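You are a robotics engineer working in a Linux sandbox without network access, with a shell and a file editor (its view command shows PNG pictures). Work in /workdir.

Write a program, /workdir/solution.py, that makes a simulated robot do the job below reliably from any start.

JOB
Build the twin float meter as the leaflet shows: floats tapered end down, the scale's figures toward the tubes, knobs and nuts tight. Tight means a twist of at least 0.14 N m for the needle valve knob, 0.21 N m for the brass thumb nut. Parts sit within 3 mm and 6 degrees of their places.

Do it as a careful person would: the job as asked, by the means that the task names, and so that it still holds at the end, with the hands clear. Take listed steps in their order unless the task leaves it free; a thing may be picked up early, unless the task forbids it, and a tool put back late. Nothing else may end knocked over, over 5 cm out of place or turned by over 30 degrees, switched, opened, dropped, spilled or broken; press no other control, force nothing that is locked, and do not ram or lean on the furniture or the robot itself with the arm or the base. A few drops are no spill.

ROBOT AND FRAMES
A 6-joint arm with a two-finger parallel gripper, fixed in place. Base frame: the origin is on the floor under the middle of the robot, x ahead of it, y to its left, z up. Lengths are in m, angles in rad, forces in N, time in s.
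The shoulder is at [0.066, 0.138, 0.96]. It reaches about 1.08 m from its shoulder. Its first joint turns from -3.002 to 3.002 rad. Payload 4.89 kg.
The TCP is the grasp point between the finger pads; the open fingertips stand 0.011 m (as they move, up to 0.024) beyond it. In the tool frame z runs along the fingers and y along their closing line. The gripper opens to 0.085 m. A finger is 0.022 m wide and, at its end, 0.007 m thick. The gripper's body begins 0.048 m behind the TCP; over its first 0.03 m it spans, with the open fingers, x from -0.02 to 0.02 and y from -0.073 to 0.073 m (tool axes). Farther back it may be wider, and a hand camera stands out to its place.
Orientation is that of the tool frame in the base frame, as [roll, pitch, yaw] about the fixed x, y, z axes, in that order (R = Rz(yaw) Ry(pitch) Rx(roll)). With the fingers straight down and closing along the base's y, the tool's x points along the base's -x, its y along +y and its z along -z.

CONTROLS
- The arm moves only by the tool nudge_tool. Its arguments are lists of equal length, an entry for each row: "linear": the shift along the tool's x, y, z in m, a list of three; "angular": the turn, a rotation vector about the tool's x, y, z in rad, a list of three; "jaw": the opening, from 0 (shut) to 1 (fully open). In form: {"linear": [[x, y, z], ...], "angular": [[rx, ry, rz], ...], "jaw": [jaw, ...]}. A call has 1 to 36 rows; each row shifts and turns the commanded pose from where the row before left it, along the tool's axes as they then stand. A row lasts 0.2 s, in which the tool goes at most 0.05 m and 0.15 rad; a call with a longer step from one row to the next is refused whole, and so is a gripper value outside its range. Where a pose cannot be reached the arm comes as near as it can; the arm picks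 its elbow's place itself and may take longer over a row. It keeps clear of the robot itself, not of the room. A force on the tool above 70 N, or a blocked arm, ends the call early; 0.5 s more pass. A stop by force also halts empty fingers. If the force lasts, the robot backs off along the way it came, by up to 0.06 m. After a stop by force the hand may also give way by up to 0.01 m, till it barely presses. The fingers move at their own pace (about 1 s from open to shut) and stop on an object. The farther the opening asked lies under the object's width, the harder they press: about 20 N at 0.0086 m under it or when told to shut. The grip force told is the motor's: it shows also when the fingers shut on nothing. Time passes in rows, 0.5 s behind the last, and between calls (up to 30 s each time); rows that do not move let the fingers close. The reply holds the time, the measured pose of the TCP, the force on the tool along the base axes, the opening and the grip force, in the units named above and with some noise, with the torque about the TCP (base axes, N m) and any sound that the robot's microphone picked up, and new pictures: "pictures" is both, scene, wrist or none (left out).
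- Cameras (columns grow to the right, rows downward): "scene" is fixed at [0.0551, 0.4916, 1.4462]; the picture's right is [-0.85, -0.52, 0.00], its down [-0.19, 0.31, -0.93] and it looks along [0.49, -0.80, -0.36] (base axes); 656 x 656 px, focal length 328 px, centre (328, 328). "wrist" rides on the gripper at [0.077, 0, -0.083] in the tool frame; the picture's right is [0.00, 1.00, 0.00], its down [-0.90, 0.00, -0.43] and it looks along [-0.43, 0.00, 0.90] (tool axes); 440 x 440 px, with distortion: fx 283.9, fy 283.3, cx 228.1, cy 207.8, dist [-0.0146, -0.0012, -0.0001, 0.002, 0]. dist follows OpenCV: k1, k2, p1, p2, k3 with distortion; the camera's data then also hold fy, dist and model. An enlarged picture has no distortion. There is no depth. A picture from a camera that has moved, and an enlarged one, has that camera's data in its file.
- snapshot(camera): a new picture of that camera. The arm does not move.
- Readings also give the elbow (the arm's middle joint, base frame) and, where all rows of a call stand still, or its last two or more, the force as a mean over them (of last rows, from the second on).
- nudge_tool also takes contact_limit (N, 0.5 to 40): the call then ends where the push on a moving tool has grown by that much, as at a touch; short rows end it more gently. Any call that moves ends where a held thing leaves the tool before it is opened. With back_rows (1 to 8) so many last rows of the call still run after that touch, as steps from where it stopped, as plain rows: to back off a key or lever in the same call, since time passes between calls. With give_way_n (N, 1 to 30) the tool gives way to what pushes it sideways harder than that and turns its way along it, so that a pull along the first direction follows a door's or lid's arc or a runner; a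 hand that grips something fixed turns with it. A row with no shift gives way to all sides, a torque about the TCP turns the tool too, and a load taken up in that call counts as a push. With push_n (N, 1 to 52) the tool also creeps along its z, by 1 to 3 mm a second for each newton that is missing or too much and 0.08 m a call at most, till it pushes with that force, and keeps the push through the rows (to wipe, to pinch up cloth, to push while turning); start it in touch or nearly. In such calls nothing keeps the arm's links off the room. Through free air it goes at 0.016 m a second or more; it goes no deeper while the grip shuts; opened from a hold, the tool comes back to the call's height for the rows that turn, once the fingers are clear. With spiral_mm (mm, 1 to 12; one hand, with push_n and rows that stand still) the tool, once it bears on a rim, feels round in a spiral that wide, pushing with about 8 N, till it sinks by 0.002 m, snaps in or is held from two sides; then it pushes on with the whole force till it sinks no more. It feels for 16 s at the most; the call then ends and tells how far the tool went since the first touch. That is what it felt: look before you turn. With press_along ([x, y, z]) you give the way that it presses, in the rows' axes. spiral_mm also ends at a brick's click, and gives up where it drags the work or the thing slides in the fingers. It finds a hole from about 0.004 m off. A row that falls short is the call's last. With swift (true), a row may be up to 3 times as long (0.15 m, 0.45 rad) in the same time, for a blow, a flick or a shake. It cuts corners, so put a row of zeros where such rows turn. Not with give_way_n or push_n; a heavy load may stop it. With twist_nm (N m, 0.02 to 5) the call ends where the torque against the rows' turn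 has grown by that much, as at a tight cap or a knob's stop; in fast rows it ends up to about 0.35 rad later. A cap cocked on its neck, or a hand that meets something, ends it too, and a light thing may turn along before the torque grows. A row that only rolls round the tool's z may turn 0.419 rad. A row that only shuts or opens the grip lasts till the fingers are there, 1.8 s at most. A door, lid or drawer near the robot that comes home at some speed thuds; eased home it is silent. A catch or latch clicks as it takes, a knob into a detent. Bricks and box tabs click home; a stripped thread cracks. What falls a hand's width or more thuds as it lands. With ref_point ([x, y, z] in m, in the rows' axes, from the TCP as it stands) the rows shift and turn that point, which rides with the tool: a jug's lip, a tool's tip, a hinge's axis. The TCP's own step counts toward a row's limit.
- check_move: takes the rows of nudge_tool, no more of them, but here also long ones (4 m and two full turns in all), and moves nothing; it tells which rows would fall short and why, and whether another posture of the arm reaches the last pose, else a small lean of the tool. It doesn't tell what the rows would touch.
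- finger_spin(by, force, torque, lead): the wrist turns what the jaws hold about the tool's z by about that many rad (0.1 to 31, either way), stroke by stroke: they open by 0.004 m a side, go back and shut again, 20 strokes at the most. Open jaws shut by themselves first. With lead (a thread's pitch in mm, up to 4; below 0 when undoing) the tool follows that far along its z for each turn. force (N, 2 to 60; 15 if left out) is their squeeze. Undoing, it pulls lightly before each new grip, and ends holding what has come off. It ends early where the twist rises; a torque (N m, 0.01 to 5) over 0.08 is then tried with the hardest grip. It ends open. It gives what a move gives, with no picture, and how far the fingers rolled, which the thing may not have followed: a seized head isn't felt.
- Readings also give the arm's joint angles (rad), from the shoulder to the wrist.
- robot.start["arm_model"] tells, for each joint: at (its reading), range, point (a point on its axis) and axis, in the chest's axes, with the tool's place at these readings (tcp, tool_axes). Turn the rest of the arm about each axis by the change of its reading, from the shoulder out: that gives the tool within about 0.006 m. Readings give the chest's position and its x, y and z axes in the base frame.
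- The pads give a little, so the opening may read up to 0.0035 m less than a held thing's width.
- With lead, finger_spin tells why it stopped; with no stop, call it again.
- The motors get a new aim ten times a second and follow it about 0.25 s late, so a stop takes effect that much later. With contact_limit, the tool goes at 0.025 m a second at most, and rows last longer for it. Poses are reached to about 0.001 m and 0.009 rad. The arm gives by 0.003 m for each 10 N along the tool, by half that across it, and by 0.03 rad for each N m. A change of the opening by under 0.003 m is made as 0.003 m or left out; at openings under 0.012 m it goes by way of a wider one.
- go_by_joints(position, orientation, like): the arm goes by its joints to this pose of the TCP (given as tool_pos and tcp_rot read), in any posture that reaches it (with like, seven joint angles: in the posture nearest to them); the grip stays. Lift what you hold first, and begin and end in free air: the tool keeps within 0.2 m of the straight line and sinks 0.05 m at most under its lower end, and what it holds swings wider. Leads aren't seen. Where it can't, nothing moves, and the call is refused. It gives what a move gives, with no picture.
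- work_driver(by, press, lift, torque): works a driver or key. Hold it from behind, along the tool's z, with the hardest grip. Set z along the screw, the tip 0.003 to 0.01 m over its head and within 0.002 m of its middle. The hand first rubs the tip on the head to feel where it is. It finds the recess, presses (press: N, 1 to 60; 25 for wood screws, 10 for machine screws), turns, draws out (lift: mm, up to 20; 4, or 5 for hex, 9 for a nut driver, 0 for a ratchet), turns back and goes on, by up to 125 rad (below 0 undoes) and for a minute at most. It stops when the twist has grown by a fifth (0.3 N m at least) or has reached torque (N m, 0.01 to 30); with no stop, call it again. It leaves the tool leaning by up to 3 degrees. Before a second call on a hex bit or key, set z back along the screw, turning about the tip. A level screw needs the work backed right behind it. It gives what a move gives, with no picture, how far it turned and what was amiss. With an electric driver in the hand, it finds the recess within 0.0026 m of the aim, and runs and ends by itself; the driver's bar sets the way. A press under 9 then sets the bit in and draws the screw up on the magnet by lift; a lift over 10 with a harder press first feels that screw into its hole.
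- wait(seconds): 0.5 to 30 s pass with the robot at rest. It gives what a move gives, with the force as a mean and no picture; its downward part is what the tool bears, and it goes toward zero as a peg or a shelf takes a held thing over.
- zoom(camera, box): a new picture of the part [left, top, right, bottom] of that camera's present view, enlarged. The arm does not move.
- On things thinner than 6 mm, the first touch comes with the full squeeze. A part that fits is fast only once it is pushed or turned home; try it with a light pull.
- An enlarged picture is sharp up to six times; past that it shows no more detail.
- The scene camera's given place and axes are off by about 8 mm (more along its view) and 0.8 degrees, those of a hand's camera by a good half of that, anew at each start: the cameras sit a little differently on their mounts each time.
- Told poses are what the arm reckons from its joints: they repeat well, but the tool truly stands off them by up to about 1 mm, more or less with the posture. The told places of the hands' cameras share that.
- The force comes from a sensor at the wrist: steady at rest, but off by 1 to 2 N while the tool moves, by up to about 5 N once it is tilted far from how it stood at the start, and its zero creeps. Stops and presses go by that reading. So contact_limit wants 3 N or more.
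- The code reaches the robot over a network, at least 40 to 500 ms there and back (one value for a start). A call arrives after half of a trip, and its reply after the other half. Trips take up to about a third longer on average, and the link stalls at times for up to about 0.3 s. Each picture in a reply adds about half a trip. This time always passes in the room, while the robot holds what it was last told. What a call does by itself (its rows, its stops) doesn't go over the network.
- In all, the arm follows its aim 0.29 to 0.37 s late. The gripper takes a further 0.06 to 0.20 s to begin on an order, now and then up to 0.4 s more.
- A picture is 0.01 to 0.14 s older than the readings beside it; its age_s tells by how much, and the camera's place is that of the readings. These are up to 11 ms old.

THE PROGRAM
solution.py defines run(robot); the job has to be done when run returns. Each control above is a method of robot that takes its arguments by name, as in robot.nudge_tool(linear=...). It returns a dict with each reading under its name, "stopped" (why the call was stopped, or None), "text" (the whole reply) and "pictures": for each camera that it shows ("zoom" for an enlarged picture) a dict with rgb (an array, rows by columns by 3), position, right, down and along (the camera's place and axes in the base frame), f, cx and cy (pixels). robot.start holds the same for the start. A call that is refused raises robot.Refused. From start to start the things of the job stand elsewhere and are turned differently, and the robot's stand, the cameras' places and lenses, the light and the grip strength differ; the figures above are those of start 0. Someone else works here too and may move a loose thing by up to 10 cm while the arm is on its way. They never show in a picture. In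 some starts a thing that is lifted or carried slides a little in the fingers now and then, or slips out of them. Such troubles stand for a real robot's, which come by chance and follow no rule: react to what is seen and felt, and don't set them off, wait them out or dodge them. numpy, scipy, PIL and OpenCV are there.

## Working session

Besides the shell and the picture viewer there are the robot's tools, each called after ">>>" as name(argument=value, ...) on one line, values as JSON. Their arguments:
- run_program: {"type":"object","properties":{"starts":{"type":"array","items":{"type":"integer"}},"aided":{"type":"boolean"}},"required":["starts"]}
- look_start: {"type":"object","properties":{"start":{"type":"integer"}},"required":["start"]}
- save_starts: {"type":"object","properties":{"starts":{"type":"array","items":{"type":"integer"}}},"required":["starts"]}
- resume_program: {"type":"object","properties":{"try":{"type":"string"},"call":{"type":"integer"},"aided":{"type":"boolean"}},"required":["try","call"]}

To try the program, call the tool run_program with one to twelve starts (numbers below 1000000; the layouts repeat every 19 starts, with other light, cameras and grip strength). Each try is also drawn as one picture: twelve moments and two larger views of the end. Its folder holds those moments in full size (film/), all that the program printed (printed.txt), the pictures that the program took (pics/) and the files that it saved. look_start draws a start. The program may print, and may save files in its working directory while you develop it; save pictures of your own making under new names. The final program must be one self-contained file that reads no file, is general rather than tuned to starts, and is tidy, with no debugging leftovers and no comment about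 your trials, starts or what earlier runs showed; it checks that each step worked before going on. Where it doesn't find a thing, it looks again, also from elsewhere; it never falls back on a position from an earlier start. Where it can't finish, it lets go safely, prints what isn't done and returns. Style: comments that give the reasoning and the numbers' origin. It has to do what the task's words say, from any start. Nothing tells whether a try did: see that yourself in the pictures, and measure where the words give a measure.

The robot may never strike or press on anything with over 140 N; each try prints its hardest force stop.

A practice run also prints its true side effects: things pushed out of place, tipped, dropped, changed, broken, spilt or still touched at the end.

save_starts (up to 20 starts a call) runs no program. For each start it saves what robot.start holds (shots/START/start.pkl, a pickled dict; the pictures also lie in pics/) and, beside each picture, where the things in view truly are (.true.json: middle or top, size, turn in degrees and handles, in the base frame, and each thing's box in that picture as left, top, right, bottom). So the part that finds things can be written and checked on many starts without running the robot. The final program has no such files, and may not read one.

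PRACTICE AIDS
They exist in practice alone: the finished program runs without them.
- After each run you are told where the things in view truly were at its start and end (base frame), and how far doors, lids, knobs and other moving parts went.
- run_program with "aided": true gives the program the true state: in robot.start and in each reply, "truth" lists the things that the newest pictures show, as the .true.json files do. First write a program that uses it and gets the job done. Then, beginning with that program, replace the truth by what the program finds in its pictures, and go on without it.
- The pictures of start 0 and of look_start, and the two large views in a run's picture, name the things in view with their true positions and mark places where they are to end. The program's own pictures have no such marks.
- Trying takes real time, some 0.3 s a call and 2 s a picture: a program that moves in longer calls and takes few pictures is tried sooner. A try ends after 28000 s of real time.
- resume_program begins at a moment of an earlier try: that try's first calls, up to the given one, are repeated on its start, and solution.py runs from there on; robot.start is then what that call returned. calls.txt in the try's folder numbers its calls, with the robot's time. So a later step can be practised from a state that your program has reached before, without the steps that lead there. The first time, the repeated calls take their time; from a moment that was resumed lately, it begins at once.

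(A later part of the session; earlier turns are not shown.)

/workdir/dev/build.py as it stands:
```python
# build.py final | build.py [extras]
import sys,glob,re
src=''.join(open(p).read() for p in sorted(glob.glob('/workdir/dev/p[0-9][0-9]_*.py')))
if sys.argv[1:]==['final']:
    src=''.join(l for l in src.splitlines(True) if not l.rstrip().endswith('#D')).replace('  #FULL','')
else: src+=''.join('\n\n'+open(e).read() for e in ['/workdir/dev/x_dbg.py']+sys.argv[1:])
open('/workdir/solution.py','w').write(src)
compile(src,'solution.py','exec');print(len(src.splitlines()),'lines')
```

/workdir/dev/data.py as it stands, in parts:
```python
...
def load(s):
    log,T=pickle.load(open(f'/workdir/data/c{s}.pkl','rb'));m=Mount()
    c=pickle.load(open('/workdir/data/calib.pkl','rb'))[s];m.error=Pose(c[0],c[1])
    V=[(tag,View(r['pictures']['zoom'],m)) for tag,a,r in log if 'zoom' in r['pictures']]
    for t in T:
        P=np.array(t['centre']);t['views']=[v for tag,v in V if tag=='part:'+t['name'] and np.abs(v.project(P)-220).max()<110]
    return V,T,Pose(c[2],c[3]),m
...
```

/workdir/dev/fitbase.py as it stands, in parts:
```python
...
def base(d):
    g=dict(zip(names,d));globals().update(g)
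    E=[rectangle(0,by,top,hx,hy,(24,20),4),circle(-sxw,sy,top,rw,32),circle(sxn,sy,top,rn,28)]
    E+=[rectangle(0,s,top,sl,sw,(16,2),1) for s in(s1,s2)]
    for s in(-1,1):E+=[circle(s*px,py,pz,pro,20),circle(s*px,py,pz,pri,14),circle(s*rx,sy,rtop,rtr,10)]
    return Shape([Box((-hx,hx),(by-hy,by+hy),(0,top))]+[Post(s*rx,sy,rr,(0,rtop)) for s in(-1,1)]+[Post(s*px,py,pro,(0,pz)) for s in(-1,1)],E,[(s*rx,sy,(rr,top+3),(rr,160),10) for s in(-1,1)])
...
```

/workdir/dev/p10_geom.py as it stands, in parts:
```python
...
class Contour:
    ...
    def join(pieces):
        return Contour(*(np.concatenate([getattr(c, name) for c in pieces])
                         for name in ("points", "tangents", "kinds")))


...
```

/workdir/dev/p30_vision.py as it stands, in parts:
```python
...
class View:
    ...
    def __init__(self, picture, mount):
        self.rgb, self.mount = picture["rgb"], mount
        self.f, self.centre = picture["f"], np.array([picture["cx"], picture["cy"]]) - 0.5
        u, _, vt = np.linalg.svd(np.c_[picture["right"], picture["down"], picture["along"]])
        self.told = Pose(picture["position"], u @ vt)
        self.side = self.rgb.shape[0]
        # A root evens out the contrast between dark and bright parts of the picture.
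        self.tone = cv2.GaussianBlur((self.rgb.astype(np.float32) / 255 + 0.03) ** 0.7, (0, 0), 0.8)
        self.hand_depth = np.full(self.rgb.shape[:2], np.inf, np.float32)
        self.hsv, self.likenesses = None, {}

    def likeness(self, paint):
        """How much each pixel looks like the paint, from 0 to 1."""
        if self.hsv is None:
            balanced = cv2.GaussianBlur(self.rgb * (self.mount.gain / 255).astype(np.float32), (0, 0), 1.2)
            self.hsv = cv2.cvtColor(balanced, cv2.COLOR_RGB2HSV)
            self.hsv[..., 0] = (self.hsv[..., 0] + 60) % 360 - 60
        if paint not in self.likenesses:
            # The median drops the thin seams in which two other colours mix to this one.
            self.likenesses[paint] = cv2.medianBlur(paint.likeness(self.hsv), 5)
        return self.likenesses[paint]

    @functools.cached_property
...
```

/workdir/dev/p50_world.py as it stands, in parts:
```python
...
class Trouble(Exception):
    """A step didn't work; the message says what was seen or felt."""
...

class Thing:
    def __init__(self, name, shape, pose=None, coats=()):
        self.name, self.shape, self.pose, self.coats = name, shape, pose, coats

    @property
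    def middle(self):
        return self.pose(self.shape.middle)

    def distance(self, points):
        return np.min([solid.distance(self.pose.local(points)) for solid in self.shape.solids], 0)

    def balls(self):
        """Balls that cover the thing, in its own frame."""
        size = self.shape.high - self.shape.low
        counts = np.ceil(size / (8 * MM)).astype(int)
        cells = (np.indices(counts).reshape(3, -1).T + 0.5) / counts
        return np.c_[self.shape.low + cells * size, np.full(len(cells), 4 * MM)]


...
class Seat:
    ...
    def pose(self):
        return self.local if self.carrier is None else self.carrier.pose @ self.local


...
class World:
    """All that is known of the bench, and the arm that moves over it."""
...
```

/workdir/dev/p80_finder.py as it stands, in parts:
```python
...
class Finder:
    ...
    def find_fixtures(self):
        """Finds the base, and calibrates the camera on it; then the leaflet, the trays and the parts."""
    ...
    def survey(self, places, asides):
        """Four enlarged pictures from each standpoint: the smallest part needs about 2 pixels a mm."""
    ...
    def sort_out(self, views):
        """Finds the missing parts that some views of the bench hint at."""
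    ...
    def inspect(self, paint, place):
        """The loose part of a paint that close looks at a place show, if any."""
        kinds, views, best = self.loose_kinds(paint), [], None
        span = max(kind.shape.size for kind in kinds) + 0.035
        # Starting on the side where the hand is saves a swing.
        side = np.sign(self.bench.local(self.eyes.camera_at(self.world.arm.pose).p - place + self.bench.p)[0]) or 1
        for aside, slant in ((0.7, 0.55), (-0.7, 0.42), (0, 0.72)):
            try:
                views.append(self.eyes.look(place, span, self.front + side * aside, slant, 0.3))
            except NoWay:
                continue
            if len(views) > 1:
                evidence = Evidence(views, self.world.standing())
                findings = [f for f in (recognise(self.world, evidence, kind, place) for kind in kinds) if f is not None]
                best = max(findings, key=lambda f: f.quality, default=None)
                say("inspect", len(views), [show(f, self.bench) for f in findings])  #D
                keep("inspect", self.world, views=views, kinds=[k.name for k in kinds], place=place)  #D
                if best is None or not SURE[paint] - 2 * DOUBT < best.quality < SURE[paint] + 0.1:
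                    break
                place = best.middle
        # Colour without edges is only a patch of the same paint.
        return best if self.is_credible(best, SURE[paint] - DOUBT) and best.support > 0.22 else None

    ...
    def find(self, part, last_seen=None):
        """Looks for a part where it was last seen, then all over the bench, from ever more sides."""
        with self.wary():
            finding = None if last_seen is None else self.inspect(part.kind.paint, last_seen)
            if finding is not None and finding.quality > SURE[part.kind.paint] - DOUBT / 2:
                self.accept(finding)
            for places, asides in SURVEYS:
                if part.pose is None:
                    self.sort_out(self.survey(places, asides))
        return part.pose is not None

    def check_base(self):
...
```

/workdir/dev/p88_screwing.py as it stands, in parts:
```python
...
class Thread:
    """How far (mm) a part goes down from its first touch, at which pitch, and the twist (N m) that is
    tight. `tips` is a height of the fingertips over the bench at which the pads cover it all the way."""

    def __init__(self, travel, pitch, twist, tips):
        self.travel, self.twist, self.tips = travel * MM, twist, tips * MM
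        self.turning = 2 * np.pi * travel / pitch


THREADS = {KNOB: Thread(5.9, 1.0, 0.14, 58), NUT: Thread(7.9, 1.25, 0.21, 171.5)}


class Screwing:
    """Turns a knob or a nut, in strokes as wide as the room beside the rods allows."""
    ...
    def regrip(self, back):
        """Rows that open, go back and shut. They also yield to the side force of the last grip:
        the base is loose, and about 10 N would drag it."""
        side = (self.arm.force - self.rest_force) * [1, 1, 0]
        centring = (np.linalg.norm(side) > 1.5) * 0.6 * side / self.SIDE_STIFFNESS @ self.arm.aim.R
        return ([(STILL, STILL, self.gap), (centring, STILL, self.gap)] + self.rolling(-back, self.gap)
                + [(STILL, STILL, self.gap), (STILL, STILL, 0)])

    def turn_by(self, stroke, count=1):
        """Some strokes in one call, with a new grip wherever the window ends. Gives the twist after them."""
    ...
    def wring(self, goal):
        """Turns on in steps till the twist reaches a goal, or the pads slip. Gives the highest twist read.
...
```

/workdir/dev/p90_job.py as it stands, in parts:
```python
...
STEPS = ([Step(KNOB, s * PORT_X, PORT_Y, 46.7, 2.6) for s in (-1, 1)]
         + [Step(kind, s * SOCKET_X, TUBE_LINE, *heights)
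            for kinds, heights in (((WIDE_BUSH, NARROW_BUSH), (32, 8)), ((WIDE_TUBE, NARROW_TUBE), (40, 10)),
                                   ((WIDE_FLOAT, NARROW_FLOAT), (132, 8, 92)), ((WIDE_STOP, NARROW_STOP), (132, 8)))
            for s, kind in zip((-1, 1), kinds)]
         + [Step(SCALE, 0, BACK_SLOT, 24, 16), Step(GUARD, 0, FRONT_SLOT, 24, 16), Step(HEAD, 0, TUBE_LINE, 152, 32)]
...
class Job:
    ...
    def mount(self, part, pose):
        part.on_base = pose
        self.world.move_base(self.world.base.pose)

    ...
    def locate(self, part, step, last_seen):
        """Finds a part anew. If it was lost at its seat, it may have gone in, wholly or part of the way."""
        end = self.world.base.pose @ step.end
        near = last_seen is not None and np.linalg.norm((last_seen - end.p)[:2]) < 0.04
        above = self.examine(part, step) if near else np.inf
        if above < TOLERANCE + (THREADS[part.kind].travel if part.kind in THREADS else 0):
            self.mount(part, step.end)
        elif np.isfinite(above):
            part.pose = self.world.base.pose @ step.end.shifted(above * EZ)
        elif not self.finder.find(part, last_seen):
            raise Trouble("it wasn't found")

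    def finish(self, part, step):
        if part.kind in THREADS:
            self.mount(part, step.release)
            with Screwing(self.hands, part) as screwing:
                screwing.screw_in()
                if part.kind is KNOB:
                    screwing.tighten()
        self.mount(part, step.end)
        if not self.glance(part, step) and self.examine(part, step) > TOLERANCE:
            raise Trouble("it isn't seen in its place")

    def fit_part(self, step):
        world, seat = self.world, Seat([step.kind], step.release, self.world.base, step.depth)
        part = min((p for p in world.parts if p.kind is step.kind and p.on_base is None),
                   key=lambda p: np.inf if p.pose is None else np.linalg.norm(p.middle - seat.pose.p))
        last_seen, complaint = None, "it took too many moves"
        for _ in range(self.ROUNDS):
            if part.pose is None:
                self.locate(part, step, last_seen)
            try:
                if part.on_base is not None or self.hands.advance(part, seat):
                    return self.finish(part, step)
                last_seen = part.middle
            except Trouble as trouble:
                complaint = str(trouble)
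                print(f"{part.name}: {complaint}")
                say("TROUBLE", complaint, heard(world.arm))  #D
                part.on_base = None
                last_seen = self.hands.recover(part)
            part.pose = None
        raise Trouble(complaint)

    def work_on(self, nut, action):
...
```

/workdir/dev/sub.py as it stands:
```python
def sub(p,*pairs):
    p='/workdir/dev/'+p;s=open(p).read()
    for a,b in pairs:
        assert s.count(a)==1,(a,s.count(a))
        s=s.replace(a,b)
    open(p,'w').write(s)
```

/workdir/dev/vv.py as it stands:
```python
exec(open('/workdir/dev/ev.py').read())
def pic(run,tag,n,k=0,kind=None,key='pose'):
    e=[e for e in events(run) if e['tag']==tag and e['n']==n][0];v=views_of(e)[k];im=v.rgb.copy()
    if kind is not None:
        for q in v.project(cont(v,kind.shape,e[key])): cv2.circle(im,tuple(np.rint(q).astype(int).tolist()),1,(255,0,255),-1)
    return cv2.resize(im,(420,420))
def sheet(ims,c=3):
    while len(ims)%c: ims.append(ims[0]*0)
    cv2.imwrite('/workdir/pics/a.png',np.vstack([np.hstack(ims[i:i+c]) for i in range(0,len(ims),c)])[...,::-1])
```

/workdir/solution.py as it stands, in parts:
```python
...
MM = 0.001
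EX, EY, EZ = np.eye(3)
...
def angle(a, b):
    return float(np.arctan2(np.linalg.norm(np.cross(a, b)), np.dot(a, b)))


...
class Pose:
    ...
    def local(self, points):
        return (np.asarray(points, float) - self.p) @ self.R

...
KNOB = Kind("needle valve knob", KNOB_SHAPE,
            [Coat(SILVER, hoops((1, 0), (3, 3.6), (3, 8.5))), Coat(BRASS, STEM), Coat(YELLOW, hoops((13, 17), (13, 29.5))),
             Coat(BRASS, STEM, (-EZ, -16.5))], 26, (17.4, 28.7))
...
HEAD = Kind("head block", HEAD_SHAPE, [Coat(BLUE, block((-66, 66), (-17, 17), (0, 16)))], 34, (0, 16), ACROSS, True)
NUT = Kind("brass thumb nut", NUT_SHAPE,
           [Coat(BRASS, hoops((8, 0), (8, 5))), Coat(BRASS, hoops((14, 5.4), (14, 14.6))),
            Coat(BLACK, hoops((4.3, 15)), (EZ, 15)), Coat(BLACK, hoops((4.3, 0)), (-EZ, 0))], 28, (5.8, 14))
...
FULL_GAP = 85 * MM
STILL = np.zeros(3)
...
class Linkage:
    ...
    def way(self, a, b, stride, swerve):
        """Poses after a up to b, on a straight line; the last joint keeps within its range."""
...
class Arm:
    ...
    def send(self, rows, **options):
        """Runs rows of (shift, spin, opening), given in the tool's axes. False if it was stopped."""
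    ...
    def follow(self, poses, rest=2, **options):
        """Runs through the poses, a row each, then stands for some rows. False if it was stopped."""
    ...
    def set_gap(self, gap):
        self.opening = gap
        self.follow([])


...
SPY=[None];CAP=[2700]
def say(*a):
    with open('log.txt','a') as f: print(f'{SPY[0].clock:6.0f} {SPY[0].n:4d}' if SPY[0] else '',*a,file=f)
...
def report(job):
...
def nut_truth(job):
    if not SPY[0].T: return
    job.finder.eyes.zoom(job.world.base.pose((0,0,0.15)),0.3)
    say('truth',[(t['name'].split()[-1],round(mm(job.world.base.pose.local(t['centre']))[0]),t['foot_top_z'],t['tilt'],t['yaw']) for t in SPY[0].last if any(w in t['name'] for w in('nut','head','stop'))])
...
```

```bash
cd /workdir; cat > /tmp/e.py <<'E'
exec(open('/workdir/dev/sub.py').read())
sub('p80_finder.py',("best.support > 0.22 else","best.support > 0.17 else"))
sub('p88_screwing.py',
('''    """How far (mm) a part goes down from its first touch, at which pitch, and the twist (N m) that is
    tight. `tips` is a height of the fingertips over the bench at which the pads cover it all the way."""

    def __init__(self, travel, pitch, twist, tips):
        self.travel, self.twist, self.tips = travel * MM, twist, tips * MM
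        self.turning = 2 * np.pi * travel / pitch


THREADS = {KNOB: Thread(5.9, 1.0, 0.14, 58), NUT: Thread(7.9, 1.25, 0.21, 171.5)}
''','''    """How far (mm) a part goes down, in how many turns it is seated, and the twist (N m) that is tight.
    `tips` is a height of the fingertips over the bench at which the pads cover it all the way."""

    def __init__(self, travel, turns, twist, tips):
        self.travel, self.turning, self.twist, self.tips = travel * MM, 2 * np.pi * turns, twist, tips * MM


THREADS = {KNOB: Thread(5.9, 5.9, 0.14, 58), NUT: Thread(7.9, 5.95, 0.21, 171.5)}
'''))
sub('p90_job.py',
('''        """Finds a part anew. If it was lost at its seat, it may have gone in, wholly or part of the way."""''',
'''        """Finds a part anew, if it can. Lost at its seat, it may have gone in, wholly or part of the way."""'''),
('''        elif not self.finder.find(part, last_seen):
            raise Trouble("it wasn't found")
''','''        else:
            self.finder.find(part, last_seen)
        return part.pose is not None
'''),
('''            raise Trouble("it isn't seen in its place")
''','''            raise NotSeen("it isn't seen in its place")
'''),
('''        last_seen, complaint = None, "it took too many moves"
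        for _ in range(self.ROUNDS):
            if part.pose is None:
                self.locate(part, step, last_seen)
''','''        last_seen, complaint = None, Trouble("it took too many moves")
        for _ in range(self.ROUNDS):
            if part.pose is None and not self.locate(part, step, last_seen):
                if not isinstance(complaint, NotSeen):
                    raise Trouble("it wasn't found")
                # It was felt to go in and it lies nowhere else, so other parts only hide it.
                return self.mount(part, step.end)
'''),
('''                complaint = str(trouble)
''','''                complaint = trouble
'''),
('''        raise Trouble(complaint)
''','''        raise complaint
'''))
sub('p50_world.py',
('''class Thing:
''','''class NotSeen(Trouble):
    """A part that was felt to go into its place doesn't show there."""


class Thing:
'''))
sub('p80_finder.py',
("""                    self.sort_out(self.survey(places, asides))
        return part.pose is not None
""","""                    self.sort_out(self.survey(places, asides))
"""))
E
python3 /tmp/e.py
cat > dev/x_nut.py <<'E'
_tighten=Screwing.tighten;JOB=[None]
_init=Job.__init__
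def init(self,robot): _init(self,robot);JOB[0]=self
Job.__init__=init
def ladder(s,step,levels):
    arm=s.arm
    for T in levels:
        roll=arm.linkage.roll(arm.aim);arm.send(s.regrip(roll-s.low)+[(STILL,STILL,0)]*2);t0=arm.torque[2]-s.rest_twist
        n=int(min(s.high-s.low,1.7)/step);free=arm.send([(STILL,step*EZ,0)]*n,twist_nm=T)
        say('ladder',step,T,'t0',round(t0,2),'free' if free else 'STOP',round(arm.linkage.roll(arm.pose)-s.low,2),round(arm.torque[2]-s.rest_twist,2),(arm.stopped or '')[:90]);nut_truth(JOB[0])
        if free: break
def tighten(s):
    if s.part.kind is not NUT or getattr(s.part,'tried',0): return _tighten(s)
    s.part.tried=1
    _tb=s.turn_by
    def tb(*a):
        r=_tb(*a);nut_truth(JOB[0]);return r
    s.turn_by=tb
    tw=s.wring(0.29);say('WRUNG',round(tw,2))
    if tw>=0.29: return
    for k in range(3): say('FAST');s.turn_by(s.high-s.low)
    ladder(s,0.41,(0.2,0.24,0.28,0.32,0.36))
    for k in range(2): say('FAST');s.turn_by(s.high-s.low)
    ladder(s,0.1,(0.2,0.24,0.28))
    for k in range(2): say('FAST');s.turn_by(s.high-s.low)
    arm=s.arm
    for per in (0.8,0.8,0.44):
        roll=arm.linkage.roll(arm.aim);arm.send(s.regrip(roll-s.low))
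        try: arm.send([(STILL,per*EZ,0)]*int(2.4/per)+[(STILL,STILL,0)]*2,swift=True)
        except SPY[0].Refused as e: say('refused',str(e)[:150])
        say('SWIFT',per,round(arm.torque[2]-s.rest_twist,2),arm.stopped);nut_truth(JOB[0])
Screwing.tighten=tighten
E
python3 - <<'E'
import pickle,numpy as np
sig={n:[round(float(x),2) for x in list(s['pictures']['scene']['position'])+[s['joint angles'][0]]] for n in range(19) for s in [pickle.load(open(f'/workdir/shots/{n}/start.pkl','rb'))]}
print(sig)
open('/workdir/dev/x_layout.py','w').write(f'''SIG={sig}
def layout(robot):
    s=robot.start;v=np.r_[s['pictures']['scene']['position'],s['joint angles'][0]]
    return min(SIG,key=lambda n:np.abs(v-SIG[n]).sum())
''')
E
cat > dev/x_drop.py <<'E'
# stress: lets go of parts on the way, in the layouts of DROPS
import os
DROP=dict(on=False,rng=None,due=None)
_pass=World.pass_through
def pass_through(self,corners,**o):
    if self.held is not None and DROP['due'] is not None:
        poses=[q for a,b in zip(corners,corners[1:]) for q in self.arm.linkage.way(a,b,0.04,0.14)]
        if DROP['due']<len(poses):
            arm=self.arm;k=DROP['due'];DROP['due']=None
            arm.follow(poses[:k+1],rest=0);P=arm.pose@self.in_hand
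            say('DROP',self.held.name,'from',np.round(self.base.pose.local(P.p)/MM).tolist())
            arm.set_gap(min(arm.gap+6*MM,FULL_GAP));arm.set_gap(0)
            raise Trouble('dropped on purpose')
        DROP['due']-=len(poses)
    _pass(self,corners,**o)
World.pass_through=pass_through
NEEDS={2:[4,6,8,12,13,14],3:[5,7,9,12,13,14],4:[6,8,12,13,14],5:[7,9,12,13,14],8:[12,13,14],9:[12,13,14],12:[13,14]}
_jobrun=Job.run
def jobrun(self):
    n=layout(self.world.robot);say('layout',n,os.getcwd())
    if n not in DROPS: return _jobrun(self)
    rng=np.random.default_rng(int(self.world.robot.start['pictures']['wrist']['rgb'].sum())+SEED)
    Screwing.__enter__=lambda s:s;Screwing.__exit__=lambda s,*a:None;Screwing.screw_in=Screwing.tighten=lambda s:None
    for s in STEPS:
        if s.kind in THREADS: s.end=s.release
    CAP[0]=DROPCAP;self.finder.find_fixtures();report(self);skip=set()
    for i,step in enumerate(STEPS):
        if i in skip: continue
        say('=====',step.kind.name);big=step.kind.plate or step.kind is HEAD
        DROP['due']=int(rng.integers(0,22 if step.kind.plate else 16)) if rng.random()<(0.9 if big else PDROP) else None
        try: self.fit_part(step);self.done+=1
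        except Trouble as e:
            say('FAILED',step.kind.name,e);skip|=set(NEEDS.get(i,[]));DROP['due']=None
            for p in [p for p in self.world.parts if p.kind is step.kind and p.pose is None][:1]: self.world.parts.remove(p)
Job.run=jobrun
_find=Finder.find
def find(self,part,last_seen=None):
    _find(self,part,last_seen)
    c=[t for t in SPY[0].T.values() if part.name in t['name']];B=self.world.base.pose
    say('FOUND',None if part.pose is None else (np.round(B.local(part.middle)/MM).tolist(),round(np.degrees(angle(part.pose.axis,EZ)))),'true',[(np.round(B.local(t['centre'])/MM).tolist(),t['tilt']) for t in c])
Finder.find=find
E
echo 'DROPS={6,12,4};SEED=0;PDROP=0.4;DROPCAP=2400' > dev/x_set.py
python3 dev/build.py dev/x_layout.py dev/x_set.py dev/x_drop.py dev/x_nut.py; python3 -m pyflakes solution.py 2>&1 | head
```

```text
{0: [0.06, 0.49, 1.45, -0.04], 1: [0.22, 0.64, 1.45, -0.82], 2: [0.06, -0.5, 1.28, -0.85], 3: [0.23, -0.5, 1.44, -0.24], 4: [0.4, -0.5, 1.28, -0.79], 5: [0.4, 0.64, 1.29, -0.84], 6: [0.22, -0.65, 1.44, -1.0], 7: [0.4, 0.64, 1.45, -1.44], 8: [0.4, -0.65, 1.44, -1.09], 9: [0.22, -0.5, 1.44, -0.21], 10: [0.4, 0.49, 1.45, -0.81], 11: [0.22, -0.64, 1.28, -1.65], 12: [0.06, -0.65, 1.28, -0.69], 13: [0.4, 0.64, 1.28, -1.36], 14: [0.4, -0.65, 1.44, -0.46], 15: [0.4, -0.65, 1.28, -1.3], 16: [0.4, 0.64, 1.29, -1.06], 17: [0.23, 0.64, 1.29, -0.11], 18: [0.06, -0.65, 1.28, -0.93]}
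2568 lines
python3.13: No module named pyflakes
```

```bash
cd /workdir; python3 - <<'E'
exec(open('/workdir/dev/sub.py').read())
sub('p30_vision.py',("        self.hsv, self.likenesses = None, {}\n","        self.hsv = None\n"),
("""        if paint not in self.likenesses:
            # The median drops the thin seams in which two other colours mix to this one.
            self.likenesses[paint] = cv2.medianBlur(paint.likeness(self.hsv), 5)
        return self.likenesses[paint]
""","""        # The median drops the thin seams in which two other colours mix to this one.
        return cv2.medianBlur(paint.likeness(self.hsv), 5)
"""))
E
python3 dev/build.py dev/x_layout.py dev/x_set.py dev/x_drop.py dev/x_nut.py; OMP_NUM_THREADS=1 python3 dev/w4.py 017_start6; python3 - <<'E'
import ast,builtins
src=open('/workdir/solution.py').read();t=ast.parse(src)
defined=set(dir(builtins))
for n in ast.walk(t):
    if isinstance(n,(ast.FunctionDef,ast.ClassDef)): defined.add(n.name)
    elif isinstance(n,ast.Name) and isinstance(n.ctx,ast.Store): defined.add(n.id)
    elif isinstance(n,ast.arg): defined.add(n.arg)
    elif isinstance(n,ast.alias): defined.add((n.asname or n.name).split('.')[0])
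    elif isinstance(n,ast.ExceptHandler) and n.name: defined.add(n.name)
print({n.id for n in ast.walk(t) if isinstance(n,ast.Name)}-defined)
E
```

```text
2566 lines
017_start6
  insp 58  | q1.12 c0.62 s0.00 e0.51 n169 at [245.0, 88.0, 57.0] tilt 0
  insp 70  | q0.64 c0.00 s0.00 e0.64 n169 at [250.0, 33.0, 56.0] tilt 0
set()
```

>>> run_program(starts=[0,10,8,6,12,4], aided=true)

```text
start 0: the program ran to its end; ended at 2171 s after 924 calls; force stops 0; side effects: none; picture: runs/019_start0/film.png
truly, at the start (base frame, m): wide tube bush middle [0.824, -0.324, 0.753], turned -43.0 degrees; wide sight tube middle [0.701, -0.156, 0.794], turned 0.0 degrees; wide float middle [0.672, -0.248, 0.755], turned 132.0 degrees; wide float stop middle [0.75, -0.393, 0.754], turned -154.0 degrees; narrow tube bush middle [0.682, -0.331, 0.753], turned -125.0 degrees; narrow sight tube middle [0.771, -0.345, 0.794], turned -135.0 degrees; narrow float stop middle [0.589, -0.301, 0.75], turned -111.0 degrees; scale plate middle [0.489, -0.708, 0.796], turned -134.0 degrees; splash guard middle [0.449, -0.669, 0.796], turned -134.0 degrees; head block middle [0.362, -0.606, 0.752], turned -36.0 degrees; needle valve knob middle [0.362, -0.686, 0.759], turned -112.0 degrees; brass thumb nut middle [0.541, -0.615, 0.751], turned 137.0 degrees; needle valve knob middle [0.457, -0.547, 0.759], turned 48.0 degrees; brass thumb nut middle [0.286, -0.666, 0.752], turned 123.0 degrees
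truly, at the end (base frame, m): wide tube bush middle [0.618, -0.468, 0.781], turned -39.0 degrees; wide sight tube middle [0.619, -0.468, 0.83], turned -98.0 degrees; wide float middle [0.619, -0.469, 0.791], turned 47.0 degrees; wide float stop middle [0.618, -0.469, 0.882], turned 140.0 degrees; narrow tube bush middle [0.587, -0.499, 0.781], turned 119.0 degrees; narrow sight tube middle [0.588, -0.499, 0.83], turned 137.0 degrees; narrow float middle [0.589, -0.498, 0.791], turned -54.0 degrees; narrow float stop middle [0.587, -0.499, 0.882], turned -104.0 degrees; scale plate middle [0.62, -0.502, 0.816], turned -136.0 degrees; splash guard middle [0.584, -0.465, 0.816], turned -136.0 degrees; head block middle [0.602, -0.484, 0.9], turned -136.0 degrees; needle valve knob middle [0.541, -0.469, 0.796], turned 154.0 degrees; brass thumb nut middle [0.641, -0.445, 0.915], turned -18.0 degrees; needle valve knob middle [0.589, -0.422, 0.796], turned 51.0 degrees; brass thumb nut middle [0.564, -0.521, 0.915], turned 105.0 degrees; tube parts tray middle [0.74, -0.257, 0.748], turned -135.0 degrees
needle valve knob: the arm was stopped on its way: stopped in row 11: the held thing left the tool; the commanded pose is now the measured one
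wide tube bush: the arm was stopped on its way: stopped in row 4: the held thing left the tool; the commanded pose is now the measured one
brass thumb nut: the arm was stopped on its way: stopped in row 15: the held thing left the tool; the commanded pose is now the measured one
brass thumb nut: its twist came to 0.16 N m only
brass thumb nut: its twist came to 0.20 N m only

start 10: the program ran to its end; ended at 1916 s after 738 calls; force stops 0; side effects: none; picture: runs/019_start10/film.png
truly, at the start (base frame, m): wide tube bush middle [0.65, -0.091, 0.753], turned -177.0 degrees; wide sight tube middle [0.762, -0.269, 0.794], turned -171.0 degrees; wide float middle [0.692, -0.148, 0.755], turned -137.0 degrees; wide float stop middle [0.928, -0.202, 0.75], turned 120.0 degrees; narrow tube bush middle [0.769, -0.189, 0.753], turned -151.0 degrees; narrow sight tube middle [0.792, -0.227, 0.794], turned -128.0 degrees; narrow float middle [0.618, -0.152, 0.75], turned 65.0 degrees; narrow float stop middle [0.809, -0.075, 0.754], turned -59.0 degrees; scale plate middle [0.455, -0.65, 0.796], turned -139.0 degrees; splash guard middle [0.418, -0.607, 0.796], turned -139.0 degrees; head block middle [0.342, -0.549, 0.752], turned 164.0 degrees; brass thumb nut middle [0.388, -0.429, 0.751], turned 104.0 degrees; float meter base middle [0.598, -0.407, 0.832], turned -135.0 degrees; tube parts tray middle [0.75, -0.144, 0.748], turned -128.0 degrees; float meter leaflet middle [0.839, -0.497, 0.873], turned -141.0 degrees; frame parts tray middle [0.386, -0.571, 0.75], turned -139.0 degrees
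truly, at the end (base frame, m): wide tube bush middle [0.617, -0.397, 0.781], turned -143.0 degrees; wide sight tube middle [0.617, -0.397, 0.83], turned 59.0 degrees; wide float middle [0.617, -0.397, 0.791], turned 131.0 degrees; wide float stop middle [0.618, -0.396, 0.882], turned 27.0 degrees; narrow tube bush middle [0.586, -0.427, 0.781], turned 114.0 degrees; narrow sight tube middle [0.587, -0.427, 0.83], turned 134.0 degrees; narrow float middle [0.587, -0.427, 0.791], turned 50.0 degrees; narrow float stop middle [0.586, -0.427, 0.882], turned 145.0 degrees; scale plate middle [0.62, -0.431, 0.816], turned -136.0 degrees; splash guard middle [0.583, -0.394, 0.816], turned -136.0 degrees; head block middle [0.601, -0.413, 0.9], turned 44.0 degrees; needle valve knob middle [0.54, -0.397, 0.796], turned 89.0 degrees; brass thumb nut middle [0.563, -0.45, 0.915], turned 54.0 degrees; needle valve knob middle [0.589, -0.35, 0.796], turned 48.0 degrees; brass thumb nut middle [0.641, -0.375, 0.916], turned -173.0 degrees; float meter base middle [0.596, -0.406, 0.832], turned -136.0 degrees

start 8: the program ran to its end; ended at 2021 s after 1008 calls; force stops 0; side effects: none; picture: runs/019_start8/film.png
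truly, at the start (base frame, m): wide tube bush middle [0.474, -0.666, 0.753], turned -83.0 degrees; wide sight tube middle [0.677, -0.712, 0.794], turned -167.0 degrees; wide float middle [0.644, -0.587, 0.755], turned -146.0 degrees; wide float stop middle [0.563, -0.46, 0.75], turned -124.0 degrees; narrow tube bush middle [0.557, -0.601, 0.753], turned -45.0 degrees; narrow sight tube middle [0.529, -0.72, 0.794], turned 178.0 degrees; narrow float middle [0.534, -0.685, 0.755], turned -73.0 degrees; narrow float stop middle [0.459, -0.725, 0.754], turned 102.0 degrees; scale plate middle [0.015, -0.706, 0.796], turned -164.0 degrees; splash guard middle [-0.001, -0.652, 0.796], turned -164.0 degrees; head block middle [-0.022, -0.607, 0.752], turned -178.0 degrees; needle valve knob middle [0.11, -0.616, 0.759], turned -46.0 degrees; brass thumb nut middle [0.038, -0.737, 0.75], turned -75.0 degrees; needle valve knob middle [0.169, -0.493, 0.755], turned 2.0 degrees; brass thumb nut middle [-0.024, -0.463, 0.75], turned -157.0 degrees; float meter base middle [0.285, -0.66, 0.832], turned -180.0 degrees
truly, at the end (base frame, m): wide tube bush middle [0.307, -0.667, 0.781], turned -128.0 degrees; wide sight tube middle [0.307, -0.668, 0.83], turned -142.0 degrees; wide float middle [0.307, -0.667, 0.791], turned -136.0 degrees; wide float stop middle [0.307, -0.668, 0.882], turned -85.0 degrees; narrow tube bush middle [0.263, -0.668, 0.781], turned 177.0 degrees; narrow sight tube middle [0.263, -0.668, 0.83], turned -121.0 degrees; narrow float middle [0.262, -0.669, 0.791], turned 12.0 degrees; narrow float stop middle [0.263, -0.668, 0.882], turned 172.0 degrees; scale plate middle [0.285, -0.694, 0.816], turned -180.0 degrees; splash guard middle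 [-0.006, -0.652, 0.762], turned -164.0 degrees; head block middle [-0.024, -0.608, 0.752], turned -178.0 degrees; needle valve knob middle [0.251, -0.615, 0.796], turned -5.0 degrees; brass thumb nut middle [0.037, -0.738, 0.75], turned -70.0 degrees; needle valve knob middle [0.319, -0.615, 0.796], turned -4.0 degrees; brass thumb nut middle [-0.024, -0.463, 0.75], turned -158.0 degrees; float meter base middle [0.285, -0.66, 0.832], turned -180.0 degrees
needle valve knob: the arm was stopped on its way: stopped in row 3: the held thing left the tool; the commanded pose is now the measured one
wide tube bush: the arm was stopped on its way: stopped in row 4: the held thing left the tool; the commanded pose is now the measured one
narrow tube bush: the arm was stopped on its way: stopped in row 11: the held thing left the tool; the commanded pose is now the measured one
splash guard: it doesn't go into its place
Stopped: it wasn't found.
Not done: splash guard, head block, brass thumb nut, brass thumb nut, tightening the nuts

start 6: the program ran to its end; ended at 1794 s after 1081 calls; force stops 0; side effects: none; picture: runs/019_start6/film.png
truly, at the start (base frame, m): wide tube bush middle [0.859, -0.113, 0.753], turned -142.0 degrees; wide sight tube middle [0.848, -0.403, 0.794], turned -81.0 degrees; wide float middle [0.638, -0.236, 0.751], turned 119.0 degrees; wide float stop middle [0.986, -0.261, 0.754], turned 66.0 degrees; narrow tube bush middle [0.744, -0.21, 0.753], turned 90.0 degrees; narrow sight tube middle [0.881, -0.344, 0.794], turned -136.0 degrees; narrow float middle [0.773, -0.105, 0.751], turned -154.0 degrees; narrow float stop middle [0.925, -0.252, 0.754], turned 41.0 degrees; scale plate middle [0.558, -0.713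, 0.796], turned -129.0 degrees; splash guard middle [0.514, -0.678, 0.796], turned -129.0 degrees; head block middle [0.463, -0.636, 0.752], turned -129.0 degrees; needle valve knob middle [0.432, -0.481, 0.755], turned 19.0 degrees; brass thumb nut middle [0.482, -0.77, 0.751], turned -156.0 degrees; needle valve knob middle [0.393, -0.597, 0.759], turned -20.0 degrees; brass thumb nut middle [0.375, -0.741, 0.75], turned -6.0 degrees
truly, at the end (base frame, m): wide tube bush middle [0.69, -0.467, 0.781], turned -110.0 degrees; wide sight tube middle [0.848, -0.403, 0.794], turned -81.0 degrees; wide float middle [0.638, -0.236, 0.751], turned 119.0 degrees; wide float stop middle [0.986, -0.261, 0.754], turned 66.0 degrees; narrow tube bush middle [0.658, -0.498, 0.781], turned 56.0 degrees; narrow sight tube middle [0.658, -0.498, 0.83], turned 125.0 degrees; narrow float middle [0.658, -0.499, 0.791], turned -146.0 degrees; narrow float stop middle [0.658, -0.499, 0.882], turned -30.0 degrees; scale plate middle [0.519, -0.575, 0.757], turned -129.0 degrees; splash guard middle [0.536, -0.286, 0.742], turned -127.0 degrees; head block middle [0.463, -0.636, 0.752], turned -129.0 degrees; needle valve knob middle [0.661, -0.422, 0.802], turned 9.0 degrees; brass thumb nut middle [0.482, -0.77, 0.751], turned -156.0 degrees; needle valve knob middle [0.612, -0.469, 0.802], turned 16.0 degrees; brass thumb nut middle [0.376, -0.741, 0.75], turned -7.0 degrees; float meter base middle [0.668, -0.478, 0.832], turned -135.0 degrees
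needle valve knob: dropped on purpose
needle valve knob: the arm was stopped on its way: stopped in row 7: the held thing left the tool; the commanded pose is now the measured one
needle valve knob: dropped on purpose
narrow float: dropped on purpose
narrow float stop: the arm was stopped on its way: stopped in row 4: the held thing left the tool; the commanded pose is now the measured one
scale plate: dropped on purpose
splash guard: it isn't where it was seen
splash guard: the fingers met something on the way down
splash guard: the fingers met something on the way down
splash guard: the arm was stopped on its way: stopped in row 4: the held thing left the tool; the commanded pose is now the measured one

start 12: the program ran to its end; ended at 1469 s after 781 calls; force stops 0; side effects: fm wide stop on the floor; picture: runs/019_start12/film.png
truly, at the start (base frame, m): wide tube bush middle [0.987, -0.146, 0.753], turned 128.0 degrees; wide sight tube middle [0.95, -0.197, 0.794], turned 105.0 degrees; wide float middle [0.837, -0.178, 0.755], turned 65.0 degrees; wide float stop middle [0.8, -0.063, 0.75], turned -39.0 degrees; narrow tube bush middle [0.884, -0.24, 0.753], turned 53.0 degrees; narrow sight tube middle [0.938, -0.261, 0.794], turned -133.0 degrees; narrow float middle [0.879, -0.159, 0.755], turned -95.0 degrees; narrow float stop middle [0.927, -0.32, 0.754], turned -94.0 degrees; scale plate middle [0.625, -0.623, 0.796], turned -128.0 degrees; splash guard middle [0.581, -0.589, 0.796], turned -128.0 degrees; head block middle [0.49, -0.574, 0.752], turned -37.0 degrees; needle valve knob middle [0.433, -0.658, 0.753], turned -43.0 degrees; brass thumb nut middle [0.544, -0.42, 0.752], turned 129.0 degrees; needle valve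 knob middle [0.378, -0.549, 0.755], turned -153.0 degrees; brass thumb nut middle [0.491, -0.396, 0.75], turned -169.0 degrees; float meter base middle [0.739, -0.407, 0.832], turned -135.0 degrees
truly, at the end (base frame, m): wide tube bush middle [0.749, -0.411, 0.781], turned -63.0 degrees; wide sight tube middle [0.749, -0.41, 0.83], turned 169.0 degrees; wide float middle [0.75, -0.41, 0.791], turned 129.0 degrees; narrow tube bush middle [0.723, -0.445, 0.781], turned -1.0 degrees; narrow sight tube middle [0.723, -0.445, 0.83], turned -66.0 degrees; narrow float middle [0.722, -0.445, 0.791], turned -66.0 degrees; narrow float stop middle [0.723, -0.445, 0.882], turned -137.0 degrees; scale plate middle [0.758, -0.443, 0.816], turned -127.0 degrees; splash guard middle [0.661, -0.316, 0.742], turned 53.0 degrees; head block middle [0.483, -0.569, 0.752], turned -36.0 degrees; needle valve knob middle [0.674, -0.423, 0.802], turned 80.0 degrees; brass thumb nut middle [0.544, -0.42, 0.752], turned 129.0 degrees; needle valve knob middle [0.715, -0.369, 0.802], turned -139.0 degrees; brass thumb nut middle [0.491, -0.396, 0.75], turned -169.0 degrees; tube parts tray middle [0.832, -0.23, 0.748], turned -127.0 degrees; float meter base middle [0.73, -0.423, 0.832], turned -127.0 degrees
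wide sight tube: dropped on purpose
narrow sight tube: dropped on purpose
wide float: dropped on purpose
wide float stop: dropped on purpose
splash guard: dropped on purpose
splash guard: it doesn't go into its place
splash guard: there is no room to put it down
splash guard: the fingers shut to 0 mm
splash guard: there is no room to take it
splash guard: the fingers shut to 0 mm
splash guard: there is no room to take it
splash guard: the fingers shut to 0 mm
splash guard: the fingers shut to 3 mm
splash guard: the fingers shut to 5 mm
splash guard: the fingers shut to 0 mm
splash guard: the fingers shut to 0 mm

start 4: the program ran to its end; ended at 1485 s after 611 calls; force stops 0; side effects: none; picture: runs/019_start4/film.png
truly, at the start (base frame, m): wide tube bush middle [0.848, -0.231, 0.753], turned 89.0 degrees; wide sight tube middle [0.742, -0.119, 0.79], turned -21.0 degrees; wide float middle [0.807, -0.18, 0.755], turned 117.0 degrees; wide float stop middle [0.853, -0.009, 0.75], turned -44.0 degrees; narrow tube bush middle [0.919, -0.211, 0.753], turned 101.0 degrees; narrow sight tube middle [0.913, -0.274, 0.794], turned -135.0 degrees; narrow float middle [0.964, -0.272, 0.755], turned 22.0 degrees; narrow float stop middle [0.84, -0.363, 0.751], turned 139.0 degrees; scale plate middle [0.554, -0.614, 0.796], turned -143.0 degrees; splash guard middle [0.52, -0.569, 0.796], turned -143.0 degrees; head block middle [0.476, -0.555, 0.752], turned -147.0 degrees; needle valve knob middle [0.435, -0.502, 0.759], turned -116.0 degrees; brass thumb nut middle [0.623, -0.539, 0.751], turned 78.0 degrees; needle valve knob middle [0.496, -0.699, 0.755], turned 5.0 degrees; brass thumb nut middle [0.549, -0.479, 0.751], turned -43.0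 degrees
truly, at the end (base frame, m): wide tube bush middle [0.76, -0.396, 0.781], turned 104.0 degrees; wide sight tube middle [0.76, -0.396, 0.83], turned 32.0 degrees; wide float middle [0.76, -0.396, 0.791], turned -170.0 degrees; wide float stop middle [0.759, -0.397, 0.882], turned 17.0 degrees; narrow tube bush middle [0.729, -0.428, 0.781], turned 89.0 degrees; narrow sight tube middle [0.729, -0.429, 0.83], turned 123.0 degrees; narrow float middle [0.729, -0.43, 0.792], turned 70.0 degrees; narrow float stop middle [0.784, -0.323, 0.765], turned 134.0 degrees; scale plate middle [0.668, -0.252, 0.742], turned -45.0 degrees; splash guard middle [0.726, -0.394, 0.816], turned -135.0 degrees; head block middle [0.476, -0.555, 0.752], turned -147.0 degrees; needle valve knob middle [0.731, -0.351, 0.802], turned -140.0 degrees; brass thumb nut middle [0.623, -0.539, 0.751], turned 78.0 degrees; needle valve knob middle [0.683, -0.399, 0.802], turned 31.0 degrees; brass thumb nut middle [0.549, -0.479, 0.751], turned -43.0 degrees; float meter base middle [0.739, -0.406, 0.832], turned -135.0 degrees
narrow tube bush: dropped on purpose
narrow float: dropped on purpose
narrow float stop: dropped on purpose
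narrow float stop: there is no room to take it
narrow float stop: there is no room to take it
narrow float stop: there is no room to take it
narrow float stop: there is no room to take it
narrow float stop: there is no room to take it
narrow float stop: there is no room to take it
narrow float stop: there is no room to take it
narrow float stop: there is no room to take it
narrow float stop: there is no room to take it
narrow float stop: there is no room to take it
narrow float stop: there is no room to take it
scale plate: dropped on purpose
scale plate: there is no room to take it
scale plate: there is no room to take it
scale plate: there is no room to take it
scale plate: there is no room to take it
scale plate: there is no room to take it
scale plate: there is no room to take it
scale plate: there is no room to take it
scale plate: there is no room to take it
scale plate: there is no room to take it
scale plate: there is no room to take it
splash guard: dropped on purpose
```

```bash
cd /workdir; cat > dev/nut.sh <<'E'
grep -v "  lower" runs/$1/log.txt | awk '/===== brass/{n++} n>=2' | grep "stroke\|truth\|ladder\|FAST\|SWIFT\|WRUNG\|TIGHT\|window\|refused" | python3 -c "
import sys,re
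for l in sys.stdin:
    w=l.split()
    if w[2]=='truth':
        n=sorted(re.findall(r\"\('nut', (-?\d+), \[[\d., ]+\], \d+, (-?[\d.]+)\)\",l));print('  <'+' '.join(f'{\"L\" if a[0]==\"-\" else \"R\"}{float(b):.0f}' for a,b in n)+'>',end='')
    elif w[2]=='stroke': print(f' | {w[3]} tw{w[5]}',end='')
    else: print('\n'+' '.join(w[2:])[:60],end='')
"
E
bash dev/nut.sh 019_start0 | cut -c1-1100
```

```text
window -1.2 1.2 | 0.38 tw0.03 | 0.5 tw-0.03 | 0.88 tw0.04 | 1.65 tw-0.02 | 2.41 tw-0.03 | 3.17 tw-0.03 | 3.94 tw-0.04 | 4.7 tw-0.03 | 5.47 tw-0.01 | 5.7 tw-0.03  <L130 R-167>
window -1.2 1.2 | 5.73 tw0.03 | 5.76 tw0.02 | 5.8 tw0.03 | 5.83 tw0.01 | 5.86 tw0.02 | 5.89 tw0.03 | 5.92 tw-0.01 | 5.95 tw0.01 | 5.99 tw0.0 | 6.02 tw0.04 | 6.05 tw0.08 | 6.08 tw0.13  <L-9 R-167>
window -1.2 1.2 | 5.73 tw0.05 | 5.76 tw0.05 | 5.8 tw0.11  <L-9 R160>
window -1.2 1.2 | 6.11 tw-0.02  <L-9 R160> | 6.15 tw0.12  <L-9 R160> | 6.18 tw0.04  <L-10 R160> | 6.21 tw0.11  <L-10 R160> | 6.24 tw0.06  <L-12 R160> | 6.27 tw0.0  <L-12 R160> | 6.3 tw0.17  <L-12 R160> | 6.34 tw0.06  <L-12 R160> | 6.37 tw-0.06  <L-12 R160> | 6.4 tw0.15  <L-12 R160> | 6.43 tw0.05  <L-12 R160> | 6.46 tw0.1  <L-12 R160> | 6.5 tw-0.01  <L-12 R160>
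WRUNG 0.17
FAST | 6.88 tw-0.03  <L-13 R160>
FAST | 7.26 tw-0.04  <L-13 R160>
FAST | 7.64 tw-0.08  <L-16 R160>
ladder 0.41 0.2 t0 0.03 STOP 0.99 -0.04 stopped in row 3: th  <L-16 R160>
ladder 0.41 0.24 t0 0.03 STOP 0.99 -0.05 stopped in row 3: t  <L-16 R160>
ladder 0.41 0.28 t0 0.03 free 1.63 0.14  <L-16 R160>
FAST | 8.02 tw-0.07  <L-16 R160>
FAST | 8.41 tw-0.08  <L-16 R160>
ladder 0.1 0.2 t0 0.04 STOP 0.43 -0.09 stopped in row 6: the  <L-16 R160>
ladder 0.1 0.24 t0 0.01 free 1.69 0.1  <L-17 R160>
FAST | 8.79 tw-0.06  <L-17 R160>
FAST | 9.17 tw-0.04  <L-17 R160>
refused row 1 steps farther than a row can; nothing moved
SWIFT 0.8 0.03 None  <L-17 R160>
refused row 1 steps farther than a row can; nothing moved
SWIFT 0.8 0.01 None  <L-17 R160>
SWIFT 0.44 0.05 None  <L-17 R160>  <L-17 R160>
window -1.2 1.2 | 5.83 tw0.03  <L-17 R160> | 5.86 tw0.06  <L-17 R154> | 5.89 tw0.1  <L-17 R144> | 5.92 tw0.23  <L-17 R134> | 5.95 tw0.19  <L-17 R129> | 5.99 tw0.01  <L-17 R129> | 6.02 tw0.18  <L-17 R128> | 6.05 tw0.15  <L-17 R127> | 6.08 tw0.07  <L-17 R126> | 6.11 tw0.17  <L-17 R126>
WRUNG 0.23
FAST | 6.5 tw0.04  <L-17 R120>
FAST | 6.88 tw0.03  <L-17 R117>
FAST | 7.26 tw0.03  <L-17 R115>
ladder 0.41 0.2 t0 0.02 STOP 0.08 -0.02 stopped in row 2: th  <L-17 R115>
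ladder 0.41 0.24 t0 -0.04 STOP 0.12 -0.01 stopped in row 2:   <L-17 R115>
ladder 0.41 0.28 t0 -0.05 free 1.63 0.14  <L-17 R115>
FAST | 7.64 tw0.06  <L-17 R113>
FAST | 8.02 tw0.12  <L-17 R110>
ladder 0.1 0.2 t0 0.0 STOP 0.16 -0.05 stopped in row 4: the   <L-17 R110>
ladder 0.1 0.24 t0 -0.03 STOP 0.17 -0.04 stopped in row 4: t  <L-17 R110>
ladder 0.1 0.28 t0 0.0 free 1.7 0.13  <L-17 R109>
FAST | 8.41 tw0.08  <L-17 R107>
FAST | 8.79 tw0.12  <L-17 R106>
refused row 1 steps farther than a row can; nothing moved
SWIFT 0.8 0.0 None  <L-17 R106>
refused row 1 steps farther than a row can; nothing moved
SWIFT 0.8 0.0 None  <L-17 R106>
SWIFT 0.44 -0.06 None  <L-17 R105>  <L-17 R105>
window -1.2 1.2 | 9.2 tw0.1 | 9.23 tw0.1 | 9.27 tw0.07 | 9.3 tw-0.03 | 9.33 tw0.16 | 9.36 tw0.02 | 9.39 tw-0.07 | 9.42 tw0.16 | 9.46 tw0.05 | 9.49 tw0.14 | 9.52 tw0.12
TIGHT brass thumb nut 0.16  <L-17 R105>
window -1.2 1.2 | 9.55 tw0.07 | 9.58 tw0.08 | 9.62 tw0.17 | 9.65 tw0.02 | 9.68 tw0.2 | 9.71 tw0.07 | 9.74 tw-0.01 | 9.77 tw0.13 | 9.81 tw0.1 | 9.84 tw0.19 | 9.87 tw0.17
TIGHT brass thumb nut 0.2  <L-18 R105>
window -1.2 1.2 | 9.9 tw0.06 | 9.93 tw0.1 | 9.97 tw0.13 | 10.0 tw0.05 | 10.03 tw0.21 | 10.06 tw0.1 | 10.09 tw-0.07 | 10.12 tw0.18 | 10.16 tw0.07 | 10.19 tw0.12 | 10.22 tw0.12
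TIGHT brass thumb nut 0.21  <L-18 R105>
```

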